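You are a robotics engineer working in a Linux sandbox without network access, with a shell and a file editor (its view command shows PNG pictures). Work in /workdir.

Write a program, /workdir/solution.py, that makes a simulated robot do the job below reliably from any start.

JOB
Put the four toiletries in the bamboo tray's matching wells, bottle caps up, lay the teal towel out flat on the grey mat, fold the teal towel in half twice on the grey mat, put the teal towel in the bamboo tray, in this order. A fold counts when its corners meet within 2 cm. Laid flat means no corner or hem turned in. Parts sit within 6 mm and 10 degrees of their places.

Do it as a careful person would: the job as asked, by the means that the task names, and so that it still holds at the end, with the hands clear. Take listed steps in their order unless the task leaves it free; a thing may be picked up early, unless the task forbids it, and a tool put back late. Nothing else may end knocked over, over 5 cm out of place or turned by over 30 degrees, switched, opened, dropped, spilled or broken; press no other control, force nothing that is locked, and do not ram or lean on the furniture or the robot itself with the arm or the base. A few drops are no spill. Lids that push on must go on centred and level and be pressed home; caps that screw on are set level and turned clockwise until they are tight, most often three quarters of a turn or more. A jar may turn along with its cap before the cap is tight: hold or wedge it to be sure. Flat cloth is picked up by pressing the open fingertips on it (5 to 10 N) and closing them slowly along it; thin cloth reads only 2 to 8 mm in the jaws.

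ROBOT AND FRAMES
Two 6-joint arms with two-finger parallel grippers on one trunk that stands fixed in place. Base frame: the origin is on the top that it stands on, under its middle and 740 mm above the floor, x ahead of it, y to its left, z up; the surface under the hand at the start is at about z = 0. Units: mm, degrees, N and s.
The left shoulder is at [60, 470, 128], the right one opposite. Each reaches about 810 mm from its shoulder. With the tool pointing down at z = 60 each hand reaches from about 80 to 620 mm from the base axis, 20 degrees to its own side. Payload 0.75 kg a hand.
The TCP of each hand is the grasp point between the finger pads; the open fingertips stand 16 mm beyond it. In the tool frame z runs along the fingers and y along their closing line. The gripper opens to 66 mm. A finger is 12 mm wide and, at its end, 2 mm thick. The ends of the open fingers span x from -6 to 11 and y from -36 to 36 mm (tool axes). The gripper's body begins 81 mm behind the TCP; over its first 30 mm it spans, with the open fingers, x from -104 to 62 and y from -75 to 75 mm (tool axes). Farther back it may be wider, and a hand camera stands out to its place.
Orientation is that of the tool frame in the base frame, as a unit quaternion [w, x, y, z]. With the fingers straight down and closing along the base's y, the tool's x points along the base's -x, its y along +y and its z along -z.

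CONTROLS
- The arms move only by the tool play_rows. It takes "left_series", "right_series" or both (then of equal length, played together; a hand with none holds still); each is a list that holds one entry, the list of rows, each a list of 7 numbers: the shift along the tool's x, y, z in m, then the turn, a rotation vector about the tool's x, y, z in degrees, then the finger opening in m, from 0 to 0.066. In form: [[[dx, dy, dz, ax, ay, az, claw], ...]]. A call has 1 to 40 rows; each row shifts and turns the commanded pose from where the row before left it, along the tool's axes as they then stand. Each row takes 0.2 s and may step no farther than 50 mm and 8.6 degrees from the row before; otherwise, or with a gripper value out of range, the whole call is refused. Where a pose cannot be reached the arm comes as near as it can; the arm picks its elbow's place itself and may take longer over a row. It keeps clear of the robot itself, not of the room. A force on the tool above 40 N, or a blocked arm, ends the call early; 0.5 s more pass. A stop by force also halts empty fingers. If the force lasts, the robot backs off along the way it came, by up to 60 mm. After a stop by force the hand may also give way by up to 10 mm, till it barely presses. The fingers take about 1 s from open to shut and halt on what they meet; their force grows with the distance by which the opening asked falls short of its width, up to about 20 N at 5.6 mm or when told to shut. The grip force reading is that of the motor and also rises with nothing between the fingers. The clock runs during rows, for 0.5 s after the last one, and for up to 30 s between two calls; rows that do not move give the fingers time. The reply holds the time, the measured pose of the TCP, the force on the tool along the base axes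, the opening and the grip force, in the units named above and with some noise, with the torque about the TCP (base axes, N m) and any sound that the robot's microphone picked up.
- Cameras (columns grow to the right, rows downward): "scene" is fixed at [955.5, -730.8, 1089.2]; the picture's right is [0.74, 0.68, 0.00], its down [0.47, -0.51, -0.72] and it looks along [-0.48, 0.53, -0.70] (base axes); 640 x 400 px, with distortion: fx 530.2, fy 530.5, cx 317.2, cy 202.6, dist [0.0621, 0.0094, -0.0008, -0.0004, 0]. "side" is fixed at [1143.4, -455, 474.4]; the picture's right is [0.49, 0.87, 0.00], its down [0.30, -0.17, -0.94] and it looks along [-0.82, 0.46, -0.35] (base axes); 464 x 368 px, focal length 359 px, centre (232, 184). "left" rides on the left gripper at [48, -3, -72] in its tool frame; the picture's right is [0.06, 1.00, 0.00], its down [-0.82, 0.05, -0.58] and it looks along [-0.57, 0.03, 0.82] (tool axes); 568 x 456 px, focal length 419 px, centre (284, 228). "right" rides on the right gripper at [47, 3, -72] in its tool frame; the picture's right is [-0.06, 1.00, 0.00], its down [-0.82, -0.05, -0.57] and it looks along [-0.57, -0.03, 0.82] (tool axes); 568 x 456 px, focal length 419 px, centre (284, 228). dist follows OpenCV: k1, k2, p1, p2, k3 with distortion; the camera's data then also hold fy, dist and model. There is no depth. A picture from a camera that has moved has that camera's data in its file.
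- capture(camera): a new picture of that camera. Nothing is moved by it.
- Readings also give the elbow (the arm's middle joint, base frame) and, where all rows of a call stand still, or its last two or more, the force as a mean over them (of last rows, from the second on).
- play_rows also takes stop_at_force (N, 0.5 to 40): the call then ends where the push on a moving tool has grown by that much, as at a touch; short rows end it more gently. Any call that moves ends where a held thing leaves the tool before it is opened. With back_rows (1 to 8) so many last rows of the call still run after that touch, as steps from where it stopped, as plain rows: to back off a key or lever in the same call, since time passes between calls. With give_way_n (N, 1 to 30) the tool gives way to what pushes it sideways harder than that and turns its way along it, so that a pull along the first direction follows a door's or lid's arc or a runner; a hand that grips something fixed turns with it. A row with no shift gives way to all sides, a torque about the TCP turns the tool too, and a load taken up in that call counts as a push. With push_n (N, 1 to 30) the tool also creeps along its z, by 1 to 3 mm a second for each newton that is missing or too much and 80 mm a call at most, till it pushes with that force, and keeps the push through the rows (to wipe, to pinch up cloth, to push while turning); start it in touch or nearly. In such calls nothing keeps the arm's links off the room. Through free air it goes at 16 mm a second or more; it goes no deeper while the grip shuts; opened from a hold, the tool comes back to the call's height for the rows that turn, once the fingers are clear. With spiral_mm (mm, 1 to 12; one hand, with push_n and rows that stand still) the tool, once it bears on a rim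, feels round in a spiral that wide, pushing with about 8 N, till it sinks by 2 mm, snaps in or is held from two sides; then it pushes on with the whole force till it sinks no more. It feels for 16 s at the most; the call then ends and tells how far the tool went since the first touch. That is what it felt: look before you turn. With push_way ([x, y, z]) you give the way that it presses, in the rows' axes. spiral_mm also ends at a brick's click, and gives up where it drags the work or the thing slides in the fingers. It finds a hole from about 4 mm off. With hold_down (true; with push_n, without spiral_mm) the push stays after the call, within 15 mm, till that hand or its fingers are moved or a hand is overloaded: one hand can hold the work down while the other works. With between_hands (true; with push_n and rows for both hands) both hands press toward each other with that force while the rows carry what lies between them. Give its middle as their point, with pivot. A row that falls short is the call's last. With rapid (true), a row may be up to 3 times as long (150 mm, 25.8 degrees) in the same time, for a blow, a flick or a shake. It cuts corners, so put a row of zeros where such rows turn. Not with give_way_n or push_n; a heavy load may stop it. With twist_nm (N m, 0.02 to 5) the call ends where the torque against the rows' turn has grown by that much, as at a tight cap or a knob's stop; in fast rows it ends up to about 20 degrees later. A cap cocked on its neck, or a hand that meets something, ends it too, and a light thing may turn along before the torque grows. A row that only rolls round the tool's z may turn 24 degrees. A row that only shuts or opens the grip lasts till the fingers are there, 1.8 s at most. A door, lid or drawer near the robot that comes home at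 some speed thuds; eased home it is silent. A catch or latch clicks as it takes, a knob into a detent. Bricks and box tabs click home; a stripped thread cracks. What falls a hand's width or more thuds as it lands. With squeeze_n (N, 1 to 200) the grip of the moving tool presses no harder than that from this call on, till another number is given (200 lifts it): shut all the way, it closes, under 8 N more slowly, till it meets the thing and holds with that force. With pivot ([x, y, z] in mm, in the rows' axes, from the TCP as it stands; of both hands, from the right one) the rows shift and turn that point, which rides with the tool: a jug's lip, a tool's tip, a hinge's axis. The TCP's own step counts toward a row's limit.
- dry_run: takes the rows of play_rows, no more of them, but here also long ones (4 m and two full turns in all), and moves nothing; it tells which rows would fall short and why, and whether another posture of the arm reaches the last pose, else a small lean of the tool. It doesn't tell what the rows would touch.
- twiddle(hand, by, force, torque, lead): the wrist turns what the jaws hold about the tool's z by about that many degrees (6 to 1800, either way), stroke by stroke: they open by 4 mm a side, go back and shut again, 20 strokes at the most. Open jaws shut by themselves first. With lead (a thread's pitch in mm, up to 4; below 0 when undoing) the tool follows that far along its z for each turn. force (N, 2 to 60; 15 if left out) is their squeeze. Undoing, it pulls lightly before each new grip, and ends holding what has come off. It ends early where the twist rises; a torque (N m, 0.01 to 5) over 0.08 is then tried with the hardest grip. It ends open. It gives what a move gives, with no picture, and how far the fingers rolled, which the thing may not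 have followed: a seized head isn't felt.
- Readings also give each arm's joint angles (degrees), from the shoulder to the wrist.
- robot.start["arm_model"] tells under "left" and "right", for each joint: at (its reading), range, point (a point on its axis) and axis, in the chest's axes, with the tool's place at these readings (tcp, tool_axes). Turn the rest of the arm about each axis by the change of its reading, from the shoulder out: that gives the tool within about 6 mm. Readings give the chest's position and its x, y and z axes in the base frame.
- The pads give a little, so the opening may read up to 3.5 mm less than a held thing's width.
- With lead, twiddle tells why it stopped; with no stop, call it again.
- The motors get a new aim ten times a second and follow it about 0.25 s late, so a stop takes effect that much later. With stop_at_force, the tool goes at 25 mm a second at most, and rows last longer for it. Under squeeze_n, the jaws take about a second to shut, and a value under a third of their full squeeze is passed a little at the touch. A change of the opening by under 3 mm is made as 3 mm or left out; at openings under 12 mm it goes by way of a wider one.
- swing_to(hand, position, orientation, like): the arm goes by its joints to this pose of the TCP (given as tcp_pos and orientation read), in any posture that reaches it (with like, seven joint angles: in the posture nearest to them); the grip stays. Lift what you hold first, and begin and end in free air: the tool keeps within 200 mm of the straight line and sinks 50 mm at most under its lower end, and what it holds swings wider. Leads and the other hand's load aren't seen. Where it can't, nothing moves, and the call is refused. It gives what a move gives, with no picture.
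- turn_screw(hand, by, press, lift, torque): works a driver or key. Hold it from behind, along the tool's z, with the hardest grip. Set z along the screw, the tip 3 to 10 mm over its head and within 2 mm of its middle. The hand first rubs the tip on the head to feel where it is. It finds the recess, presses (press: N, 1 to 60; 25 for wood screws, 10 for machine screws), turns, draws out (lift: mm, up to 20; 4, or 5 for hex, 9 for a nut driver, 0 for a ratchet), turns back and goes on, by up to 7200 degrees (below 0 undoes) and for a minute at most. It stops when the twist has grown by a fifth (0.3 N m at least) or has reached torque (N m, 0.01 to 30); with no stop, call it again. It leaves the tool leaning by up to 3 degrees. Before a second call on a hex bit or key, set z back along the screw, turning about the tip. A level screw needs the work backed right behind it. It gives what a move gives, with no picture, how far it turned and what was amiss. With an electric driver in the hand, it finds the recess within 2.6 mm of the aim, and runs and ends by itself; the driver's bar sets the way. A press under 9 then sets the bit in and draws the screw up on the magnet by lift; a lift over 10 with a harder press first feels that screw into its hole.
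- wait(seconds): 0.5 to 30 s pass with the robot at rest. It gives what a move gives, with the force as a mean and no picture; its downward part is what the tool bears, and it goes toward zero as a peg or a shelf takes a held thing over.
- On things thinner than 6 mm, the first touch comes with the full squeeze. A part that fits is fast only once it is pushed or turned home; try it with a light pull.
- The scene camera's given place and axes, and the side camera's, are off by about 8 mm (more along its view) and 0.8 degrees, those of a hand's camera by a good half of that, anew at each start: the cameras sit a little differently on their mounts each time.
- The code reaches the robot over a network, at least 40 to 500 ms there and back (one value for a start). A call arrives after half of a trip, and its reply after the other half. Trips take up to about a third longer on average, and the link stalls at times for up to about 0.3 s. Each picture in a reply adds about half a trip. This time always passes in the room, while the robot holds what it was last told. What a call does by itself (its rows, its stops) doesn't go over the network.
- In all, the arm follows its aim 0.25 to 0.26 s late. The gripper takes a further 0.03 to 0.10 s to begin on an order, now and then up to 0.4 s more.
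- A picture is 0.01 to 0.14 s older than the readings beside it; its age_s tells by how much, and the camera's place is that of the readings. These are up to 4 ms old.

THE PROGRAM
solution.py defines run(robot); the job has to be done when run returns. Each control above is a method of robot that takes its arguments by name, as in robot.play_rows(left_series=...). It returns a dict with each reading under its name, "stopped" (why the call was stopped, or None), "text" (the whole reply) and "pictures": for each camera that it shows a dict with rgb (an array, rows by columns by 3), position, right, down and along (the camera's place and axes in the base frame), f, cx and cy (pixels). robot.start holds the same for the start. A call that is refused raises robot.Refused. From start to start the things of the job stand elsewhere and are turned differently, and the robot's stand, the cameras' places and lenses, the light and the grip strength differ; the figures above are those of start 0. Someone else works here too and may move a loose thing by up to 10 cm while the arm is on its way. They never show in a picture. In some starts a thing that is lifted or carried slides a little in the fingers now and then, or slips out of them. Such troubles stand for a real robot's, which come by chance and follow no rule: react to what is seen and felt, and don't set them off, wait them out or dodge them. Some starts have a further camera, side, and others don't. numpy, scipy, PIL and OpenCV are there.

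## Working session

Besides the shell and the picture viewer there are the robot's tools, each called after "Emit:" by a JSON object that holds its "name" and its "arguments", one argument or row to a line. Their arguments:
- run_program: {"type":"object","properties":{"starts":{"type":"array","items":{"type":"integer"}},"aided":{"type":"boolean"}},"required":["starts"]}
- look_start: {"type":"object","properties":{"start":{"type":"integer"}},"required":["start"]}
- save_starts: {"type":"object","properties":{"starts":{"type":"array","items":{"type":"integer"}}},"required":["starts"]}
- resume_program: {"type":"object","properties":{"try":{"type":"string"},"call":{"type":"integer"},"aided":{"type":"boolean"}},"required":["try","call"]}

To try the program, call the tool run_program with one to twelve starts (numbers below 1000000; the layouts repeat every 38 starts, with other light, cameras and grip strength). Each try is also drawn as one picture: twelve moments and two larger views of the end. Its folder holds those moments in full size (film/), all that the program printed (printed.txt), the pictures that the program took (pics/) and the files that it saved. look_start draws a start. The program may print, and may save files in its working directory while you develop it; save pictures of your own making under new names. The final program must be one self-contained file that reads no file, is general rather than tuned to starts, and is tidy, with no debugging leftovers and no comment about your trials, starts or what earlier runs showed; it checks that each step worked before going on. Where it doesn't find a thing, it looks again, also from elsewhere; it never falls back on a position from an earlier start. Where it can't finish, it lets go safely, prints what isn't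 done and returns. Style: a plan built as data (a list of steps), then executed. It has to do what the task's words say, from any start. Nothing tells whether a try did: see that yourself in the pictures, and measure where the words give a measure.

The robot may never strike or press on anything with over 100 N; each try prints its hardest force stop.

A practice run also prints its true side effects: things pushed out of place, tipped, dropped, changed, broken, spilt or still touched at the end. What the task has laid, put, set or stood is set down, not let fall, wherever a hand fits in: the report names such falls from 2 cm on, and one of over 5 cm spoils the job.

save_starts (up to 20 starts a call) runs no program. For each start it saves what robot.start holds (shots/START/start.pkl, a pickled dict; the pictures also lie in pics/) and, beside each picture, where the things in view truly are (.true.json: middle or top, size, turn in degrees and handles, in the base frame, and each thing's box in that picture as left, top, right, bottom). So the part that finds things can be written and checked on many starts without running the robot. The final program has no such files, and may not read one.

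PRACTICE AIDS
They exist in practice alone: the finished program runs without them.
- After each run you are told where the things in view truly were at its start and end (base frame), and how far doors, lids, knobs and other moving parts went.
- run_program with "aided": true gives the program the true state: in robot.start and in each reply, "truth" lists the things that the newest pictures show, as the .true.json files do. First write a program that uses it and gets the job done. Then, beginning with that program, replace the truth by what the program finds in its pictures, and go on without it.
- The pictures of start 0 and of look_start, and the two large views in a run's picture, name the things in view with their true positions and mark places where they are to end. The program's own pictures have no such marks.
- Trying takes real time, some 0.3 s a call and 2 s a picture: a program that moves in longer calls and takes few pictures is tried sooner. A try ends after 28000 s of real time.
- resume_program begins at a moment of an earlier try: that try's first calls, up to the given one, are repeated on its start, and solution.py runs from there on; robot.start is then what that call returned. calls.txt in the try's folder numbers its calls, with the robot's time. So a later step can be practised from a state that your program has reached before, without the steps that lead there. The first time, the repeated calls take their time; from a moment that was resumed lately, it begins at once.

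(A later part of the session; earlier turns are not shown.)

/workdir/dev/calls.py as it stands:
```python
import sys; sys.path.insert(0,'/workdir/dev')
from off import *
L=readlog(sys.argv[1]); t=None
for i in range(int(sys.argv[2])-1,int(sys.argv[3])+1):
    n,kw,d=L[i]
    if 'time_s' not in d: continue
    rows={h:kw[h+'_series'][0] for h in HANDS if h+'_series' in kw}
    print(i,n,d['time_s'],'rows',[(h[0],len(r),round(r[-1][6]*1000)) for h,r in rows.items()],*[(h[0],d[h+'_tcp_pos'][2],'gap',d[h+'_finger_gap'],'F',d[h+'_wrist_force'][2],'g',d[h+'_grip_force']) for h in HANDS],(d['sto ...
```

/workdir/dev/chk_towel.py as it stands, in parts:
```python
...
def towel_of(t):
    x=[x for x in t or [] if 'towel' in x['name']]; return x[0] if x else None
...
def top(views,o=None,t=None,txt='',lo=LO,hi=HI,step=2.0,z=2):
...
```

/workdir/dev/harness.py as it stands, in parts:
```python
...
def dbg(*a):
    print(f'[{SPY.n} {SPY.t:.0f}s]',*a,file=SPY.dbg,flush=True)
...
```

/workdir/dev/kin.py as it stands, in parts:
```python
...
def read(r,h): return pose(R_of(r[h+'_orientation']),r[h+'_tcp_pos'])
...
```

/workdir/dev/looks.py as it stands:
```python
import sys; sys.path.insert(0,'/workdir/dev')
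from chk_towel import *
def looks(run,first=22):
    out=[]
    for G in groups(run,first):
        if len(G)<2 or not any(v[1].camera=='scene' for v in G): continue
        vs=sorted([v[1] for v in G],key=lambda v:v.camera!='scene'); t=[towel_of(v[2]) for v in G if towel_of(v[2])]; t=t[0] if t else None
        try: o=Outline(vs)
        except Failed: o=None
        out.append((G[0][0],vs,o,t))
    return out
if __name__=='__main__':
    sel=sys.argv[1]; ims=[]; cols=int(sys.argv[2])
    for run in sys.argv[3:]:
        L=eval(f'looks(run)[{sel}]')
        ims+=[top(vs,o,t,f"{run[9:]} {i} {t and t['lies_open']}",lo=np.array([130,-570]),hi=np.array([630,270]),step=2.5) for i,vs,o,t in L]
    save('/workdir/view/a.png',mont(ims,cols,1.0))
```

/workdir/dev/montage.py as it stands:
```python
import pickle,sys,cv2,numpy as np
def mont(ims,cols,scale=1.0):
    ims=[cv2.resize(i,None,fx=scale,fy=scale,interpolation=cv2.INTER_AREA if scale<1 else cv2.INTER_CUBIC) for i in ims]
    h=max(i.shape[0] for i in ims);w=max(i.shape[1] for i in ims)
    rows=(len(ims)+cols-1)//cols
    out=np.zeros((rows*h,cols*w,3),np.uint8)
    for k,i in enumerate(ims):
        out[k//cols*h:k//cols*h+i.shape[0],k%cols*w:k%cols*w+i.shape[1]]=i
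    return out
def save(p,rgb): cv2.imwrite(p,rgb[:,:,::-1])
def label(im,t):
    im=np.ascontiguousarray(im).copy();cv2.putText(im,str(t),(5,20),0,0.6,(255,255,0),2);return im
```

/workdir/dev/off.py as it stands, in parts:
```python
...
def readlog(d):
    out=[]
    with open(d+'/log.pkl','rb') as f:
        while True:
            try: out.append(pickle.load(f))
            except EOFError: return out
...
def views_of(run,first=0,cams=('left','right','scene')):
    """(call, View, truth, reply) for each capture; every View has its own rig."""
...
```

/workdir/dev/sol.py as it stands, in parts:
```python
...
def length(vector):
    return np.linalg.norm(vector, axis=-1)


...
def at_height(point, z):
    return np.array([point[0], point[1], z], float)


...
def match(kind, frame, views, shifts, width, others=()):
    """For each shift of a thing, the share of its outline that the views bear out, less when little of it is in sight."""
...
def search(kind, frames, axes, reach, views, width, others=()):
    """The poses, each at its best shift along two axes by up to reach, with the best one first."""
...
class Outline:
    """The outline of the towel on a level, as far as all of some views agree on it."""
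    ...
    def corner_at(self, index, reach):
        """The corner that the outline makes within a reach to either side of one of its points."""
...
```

View /workdir/view/a.png

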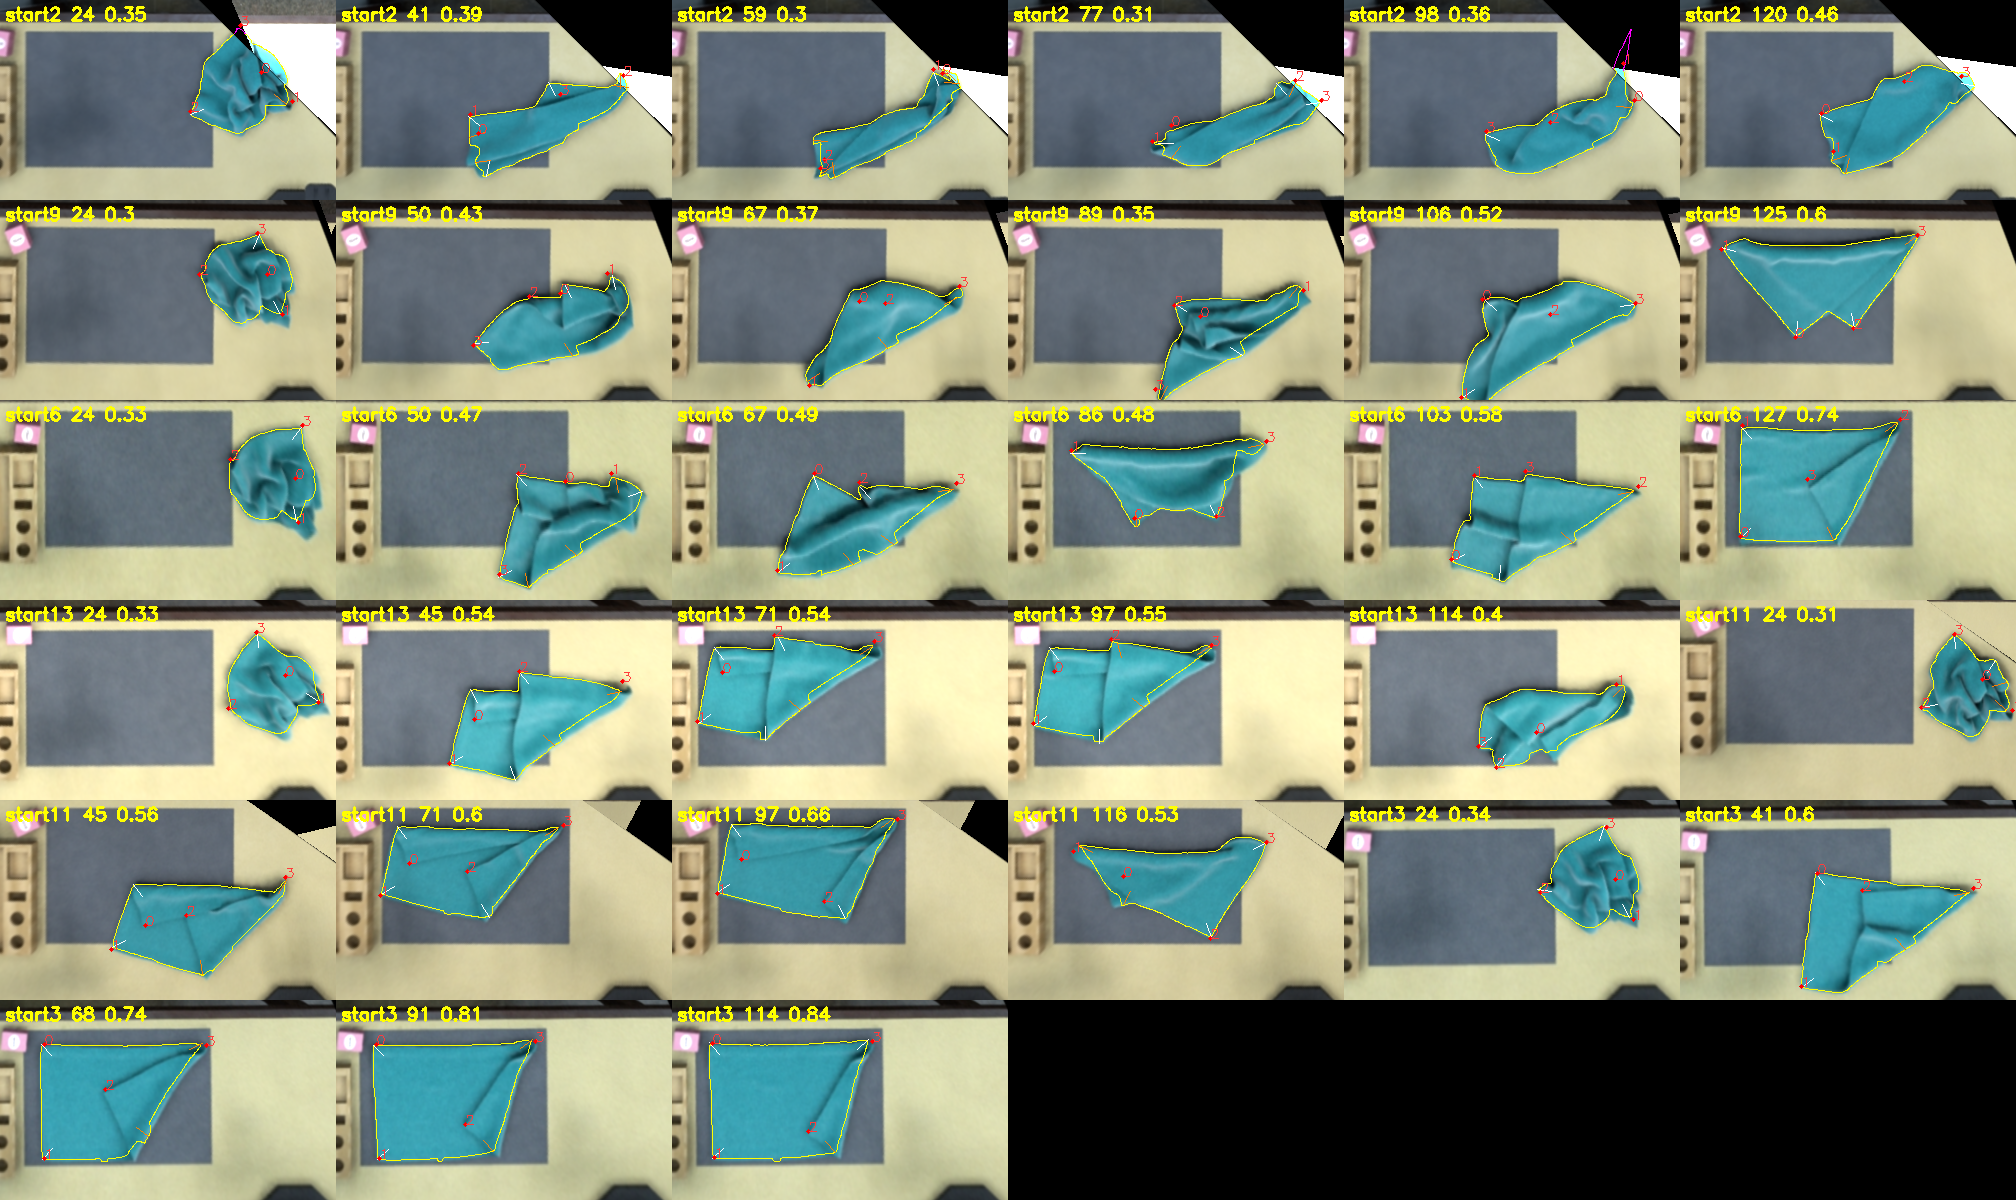

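```bash
cd /workdir && grep -h "MOVE\|lifted\|shaken\|hanging" runs/028_start{3,11,13,14}/dbg.txt | cut -c1-120; python3 - <<'E'
import sys,re; sys.path.insert(0,'/workdir/dev')
from off import *
ims=[]
for s in (3,11,14,17):
    L=readlog(f'runs/028_start{s}')
    rows=[(int(m[1]),m[2]) for m in (re.match(r'\[(\d+) \d+s\] (lifted|shaken|hanging)',l) for l in open(f'runs/028_start{s}/dbg.txt')) if m]
    for c,w in rows[:9 if s==3 else 6 if s==11 else 3]:
        im=np.asarray(L[c][2]['pictures']['scene']['rgb'])[0:300,100:500]; im=np.clip(im*1.3,0,255).astype(np.uint8)
        ims.append(label(np.ascontiguousarray(im),f'{s} {c} {w}'))
save('/workdir/view/b.png',mont(ims,6,1.0))
E
```

```text
[26 36s] MOVE draw
[43 75s] MOVE spread 1 [1, 0]
[57 108s] lifted [[352, 157, 320], [351, 137, 60], [321, 37, 293], [386, -211, 330]]
[59 113s] shaken [[353, 158, 317], [290, 133, 62], [287, -10, 226], [387, -211, 333]]
[62 117s] hanging [[160, 160, 308], [146, 135, 48], [136, 12, 227], [194, -214, 323]]
[70 132s] MOVE spread 1 [1, 1]
[80 158s] lifted [[358, 166, 314], [370, 158, 49], [362, -35, 156], [394, -193, 326]]
[82 163s] shaken [[354, 167, 316], [300, 155, 54], [329, -65, 138], [396, -193, 327]]
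[85 167s] hanging [[162, 169, 305], [147, 159, 39], [156, -62, 127], [200, -192, 315]]
[93 181s] MOVE spread 1 [1, 1]
[103 203s] lifted [[356, 168, 314], [372, 164, 51], [350, -71, 115], [388, -194, 332]]
[105 208s] shaken [[353, 167, 316], [323, 155, 54], [306, -72, 125], [383, -197, 339]]
[108 212s] hanging [[161, 170, 306], [139, 162, 42], [151, -73, 111], [190, -194, 330]]
[26 40s] MOVE draw
[47 84s] MOVE spread 1 [1, 0]
[60 113s] lifted [[336, 83, 256], [342, 149, 164], [339, -49, 247], [379, -286, 319]]
[62 118s] shaken [[346, 80, 251], [347, 145, 157], [350, -65, 224], [376, -289, 321]]
[65 122s] hanging [[195, 82, 245], [205, 143, 148], [200, -63, 216], [235, -290, 313]]
[73 137s] MOVE spread 1 [1, 0]
[86 165s] lifted [[347, 88, 259], [332, 137, 146], [285, -110, 183], [381, -285, 335]]
[88 170s] shaken [[352, 90, 259], [358, 134, 145], [238, -149, 179], [379, -287, 334]]
[91 175s] hanging [[187, 89, 254], [197, 135, 139], [90, -151, 176], [235, -293, 325]]
[99 190s] MOVE diagonal
[26 34s] MOVE draw
[47 74s] MOVE spread 1 [1, 0]
[60 104s] lifted [[317, 142, 293], [363, 187, 137], [391, 11, 290], [387, -195, 338]]
[62 109s] shaken [[321, 144, 290], [310, 193, 142], [394, 11, 293], [392, -193, 341]]
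[65 113s] hanging [[124, 141, 285], [150, 188, 126], [198, 6, 285], [193, -203, 330]]
[73 132s] MOVE spread 1 [1, 0]
[86 163s] lifted [[339, 151, 280], [359, 181, 124], [399, 8, 311], [389, -217, 336]]
[88 167s] shaken [[336, 151, 284], [339, 179, 127], [390, 8, 316], [390, -219, 335]]
[91 171s] hanging [[141, 150, 276], [163, 181, 120], [195, 6, 306], [193, -219, 324]]
[99 186s] MOVE draw
[26 36s] MOVE draw
[44 76s] MOVE spread 1 [1, 0]
[55 98s] lifted [[369, 141, 56], [358, 162, 313], [386, -224, 322], [355, -228, 146]]
[57 103s] shaken [[340, 145, 59], [361, 162, 318], [385, -226, 323], [306, -213, 146]]
[60 107s] hanging [[170, 144, 50], [165, 163, 307], [190, -226, 314], [139, -215, 134]]
[68 121s] MOVE spread -1 [1, 1]
[78 148s] lifted [[345, 169, 311], [367, 175, 45], [363, -241, 50], [344, -226, 311]]
[80 152s] shaken [[344, 169, 314], [362, 175, 49], [349, -238, 48], [342, -227, 309]]
[83 157s] hanging [[556, 170, 294], [588, 175, 42], [582, -238, 41], [553, -228, 294]]
[91 171s] MOVE once
[110 205s] MOVE twice
```

View /workdir/view/b.png

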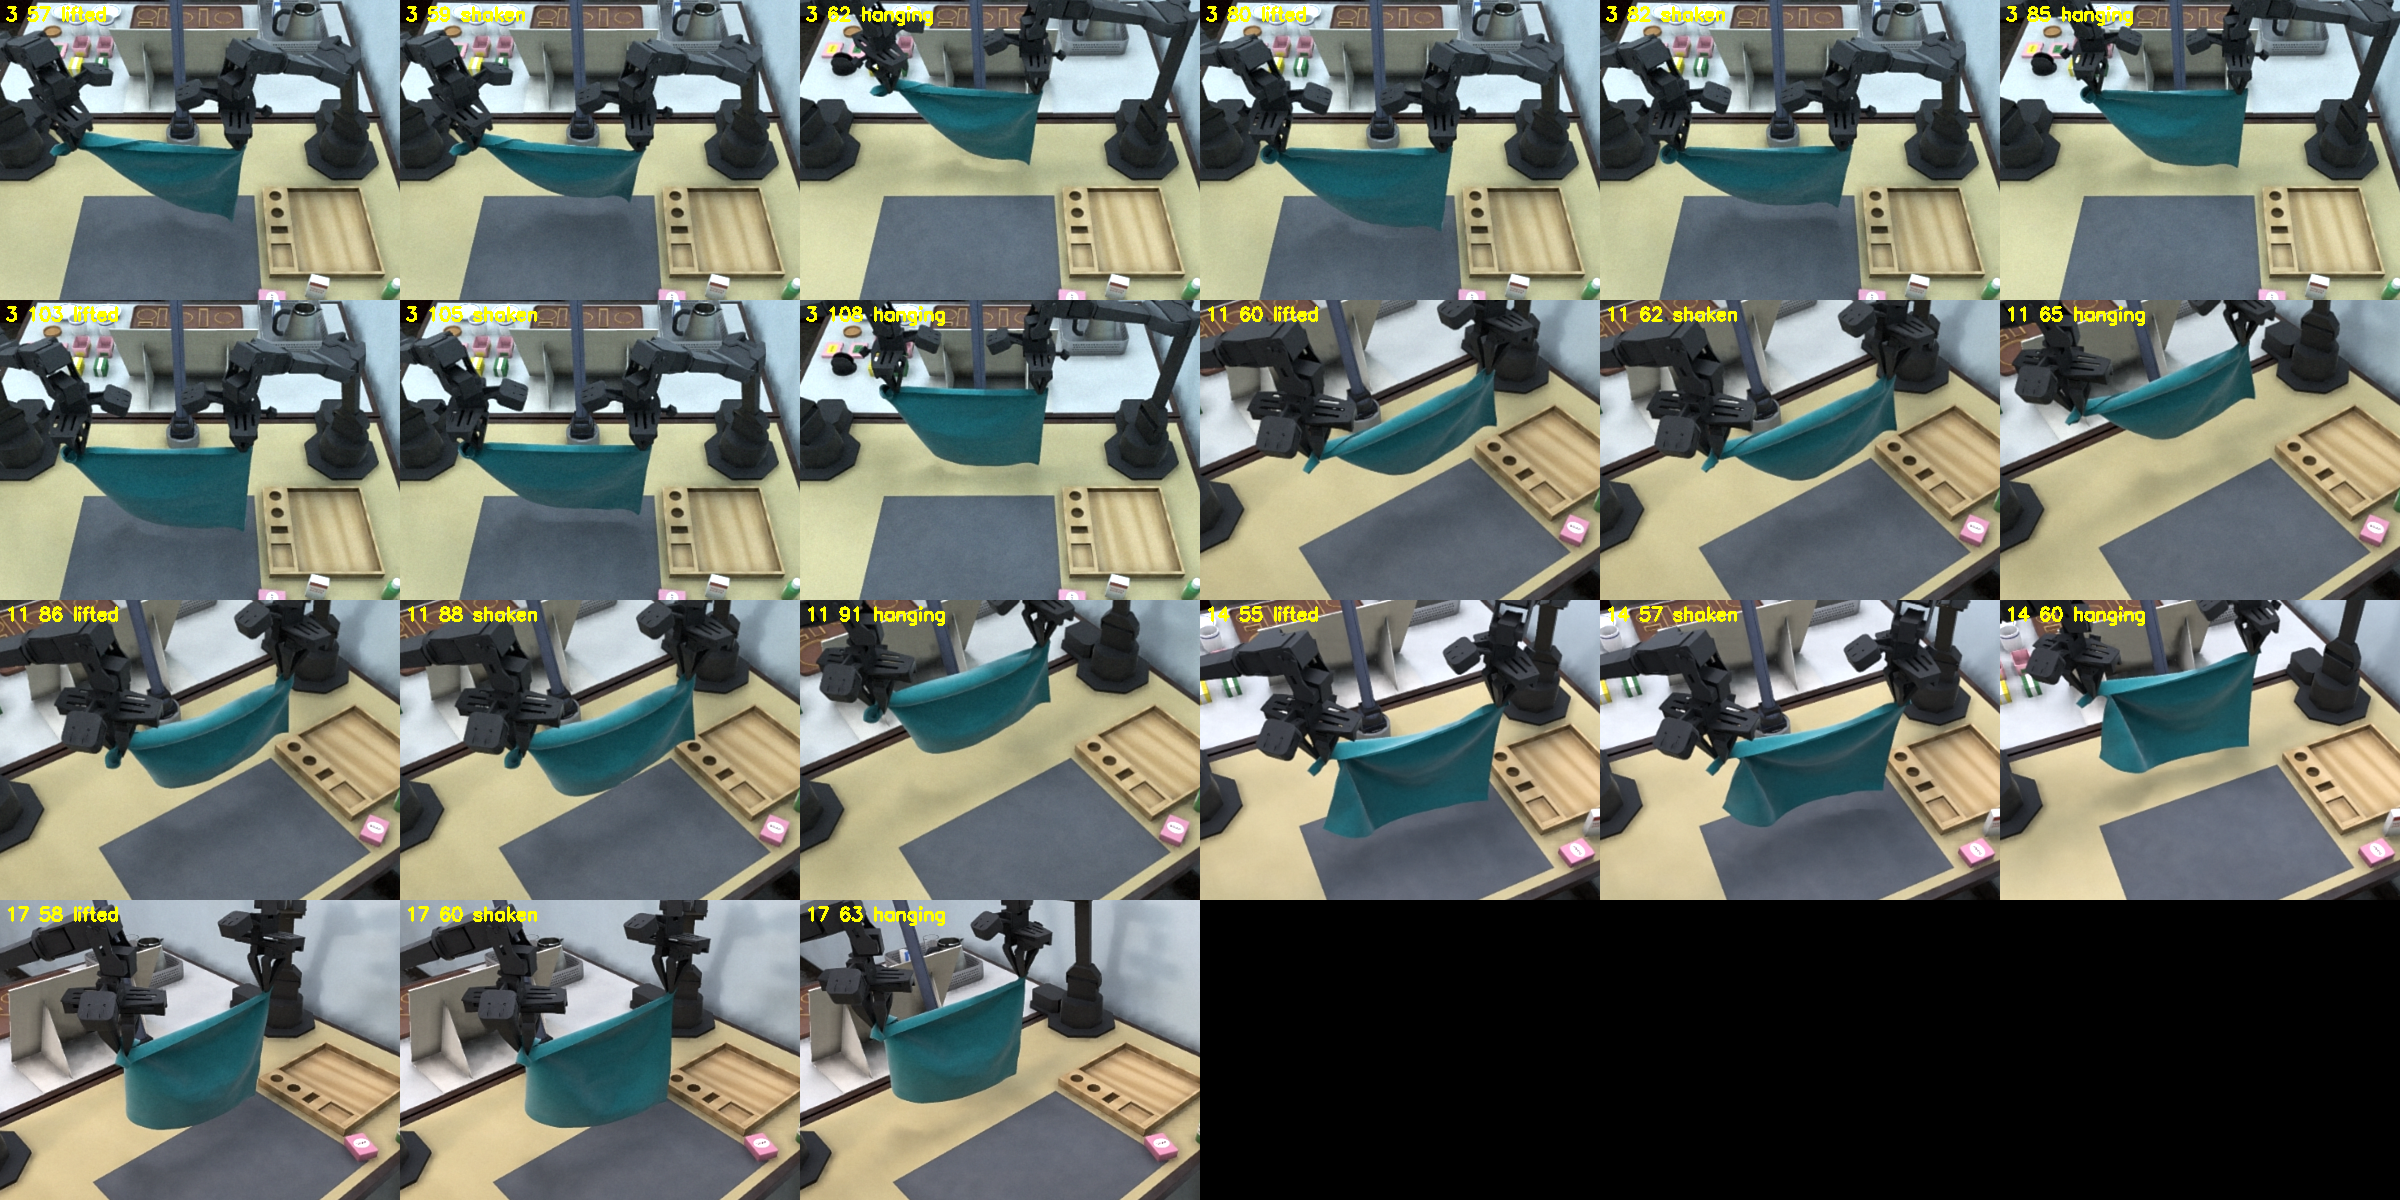

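```bash
cd /workdir && python3 dev/calls.py runs/028_start3 42 92 | awk '{print $1,$2,$3,$5,$6,$7,$8,$9,$10}' | cut -c1-80 | paste - - ; sed -n 1,5p runs/028_start3/calls.txt | cut -c1-200; for r in runs/028_*; do echo -n "$r "; stat -c %y $r/log.pkl | cut -c12-19; done | paste - - -
```

```text
44 play_rows 82.1 [('l', 20, 44), ('r', 20, 50)]	45 play_rows 83.4 [('l', 3, 44), ('r', 3, 50)]
46 play_rows 85.0 [('l', 4, 44), ('r', 4, 50)]	47 play_rows 87.8 [('l', 4, 12)] ('l', 23.6, 'gap',
48 play_rows 93.6 [('l', 1, 0)] ('l', 23.6, 'gap',	49 play_rows 95.3 [('r', 5, 12)] ('l', 24.4, 'gap',
50 play_rows 96.5 [('r', 2, 34)] ('l', 24.5, 'gap',	51 play_rows 97.6 [('r', 2, 34)] ('l', 24.6, 'gap',
52 play_rows 98.8 [('r', 2, 34)] ('l', 24.6, 'gap',	53 play_rows 101.1 [('r', 3, 12)] ('l', 24.7, 'gap',
54 play_rows 102.7 [('r', 1, 0)] ('l', 24.7, 'gap',	55 play_rows 104.3 [('l', 4, 0), ('r', 4, 0)]
56 play_rows 108.0 [('l', 15, 0), ('r', 15, 0)]	58 play_rows 112.6 [('l', 17, 0), ('r', 17, 0)]
60 play_rows 116.0 [('l', 11, 0), ('r', 11, 0)]	61 wait 117.2 [] ('l', 315.6, 'gap', 3.8, 'F',
63 play_rows 122.8 [('l', 22, 0), ('r', 22, 0)]	64 play_rows 124.3 [('l', 2, 40), ('r', 2, 40)]
65 play_rows 126.7 [('l', 8, 40), ('r', 8, 40)]	67 play_rows 132.5 [('l', 23, 66), ('r', 23, 66)]
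71 play_rows 138.9 [('l', 17, 44), ('r', 17, 44)]	72 play_rows 140.3 [('l', 3, 44), ('r', 3, 44)]
73 play_rows 142.1 [('l', 5, 44), ('r', 5, 44)]	74 play_rows 145.0 [('l', 4, 12)] ('l', 19.1, 'gap',
75 play_rows 146.7 [('l', 1, 0)] ('l', 19.2, 'gap',	76 play_rows 151.7 [('r', 4, 12)] ('l', 19.1, 'gap',
77 play_rows 152.8 [('r', 1, 0)] ('l', 19.1, 'gap',	78 play_rows 154.7 [('l', 3, 0), ('r', 3, 0)]
79 play_rows 158.3 [('l', 14, 0), ('r', 14, 0)]	81 play_rows 162.8 [('l', 17, 0), ('r', 17, 0)]
83 play_rows 166.2 [('l', 11, 0), ('r', 11, 0)]	84 wait 167.4 [] ('l', 315.4, 'gap', 3.8, 'F',
86 play_rows 172.9 [('l', 22, 0), ('r', 22, 0)]	87 play_rows 174.5 [('l', 2, 40), ('r', 2, 40)]
88 play_rows 176.8 [('l', 8, 40), ('r', 8, 40)]	90 play_rows 181.2 [('l', 16, 66), ('r', 16, 66)]
1 2.9 s play_rows
2 3.2 s capture
3 3.5 s capture
4 8.9 s play_rows
5 9.1 s capture
runs/028_start10 03:43:06	runs/028_start11 03:39:35	runs/028_start13 03:38:46
runs/028_start14 03:38:12	runs/028_start15 03:39:50	runs/028_start17 03:43:45
runs/028_start2 03:40:46	runs/028_start24 03:38:04	runs/028_start28 03:40:41
runs/028_start3 03:38:52	runs/028_start6 03:40:38	runs/028_start9 03:41:10
```

```bash
cd /workdir && cat > dev/chk_shift.py <<'E'
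import sys,re; sys.path.insert(0,'/workdir/dev')
from looks import *
np.set_printoptions(precision=0,suppress=True,linewidth=200)
ims=[]
for run in sys.argv[1:]:
    txt=open(run+'/dbg.txt').read(); V=views_of(run,22)
    for m in re.finditer(r'\[(\d+) \d+s\] MOVE once',txt):
        a=int(m[1]); b=int(re.search(r'\[(\d+) \d+s\] pinched',txt[m.end():])[1])
        va=[v for v in V if v[0]<=a and v[1].camera=='scene'][-1]; vb=[v for v in V if v[0]<=b and v[1].camera=='scene'][-1]
        res=[]
        for v in (va,vb):
            t=towel_of(v[2]); C=np.array(t['own_corners']); C=C[np.argsort(C[:,0])[:2]]; C=C[np.argsort(C[:,1])]; o=Outline([v[1]])
            idx=[np.argmin(length(o.points-at_height(c,0))) for c in C]
            res.append((C[:,:2],np.array([o.corner_at(i,60).point[:2] for i in idx]),[o.seen[i-12:i+12].mean().round(1) if i>12 else o.seen[i] for i in idx])); ims.append(top([v[1]],o,t,run[9:],lo=np.array([130,-370]),hi=np.array([630,290]),step=2.0))
        print(run[5:],'true',(res[1][0]-res[0][0]).tolist(),'seen',(res[1][1]-res[0][1]).round().tolist(),res[0][2],res[1][2])
save('/workdir/view/a.png',mont(ims,6,1.0))
E
python3 dev/chk_shift.py runs/028_start{10,14,17,24,28}
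```

```text
028_start10 true [[15.0, 1.0], [13.0, 0.0]] seen [[15.0, 4.0], [6.0, 55.0]] [np.float64(1.0), np.float64(1.0)] [np.float64(1.0), np.float64(0.0)]
028_start14 true [[19.0, -4.0], [25.0, 13.0]] seen [[27.0, -33.0], [24.0, 12.0]] [np.True_, np.float64(1.0)] [np.float64(0.0), np.float64(1.0)]
028_start17 true [[16.0, -9.0], [9.0, 5.0]] seen [[28.0, -10.0], [12.0, 12.0]] [np.float64(1.0), np.float64(1.0)] [np.float64(0.8), np.float64(1.0)]
028_start24 true [[15.0, -4.0], [18.0, 15.0]] seen [[-1.0, 42.0], [8.0, 5.0]] [np.float64(1.0), np.float64(1.0)] [np.float64(0.0), np.float64(0.0)]
028_start28 true [[23.0, -12.0], [13.0, 4.0]] seen [[38.0, -11.0], [4.0, 40.0]] [np.float64(1.0), np.float64(1.0)] [np.float64(0.8), np.float64(0.0)]
```

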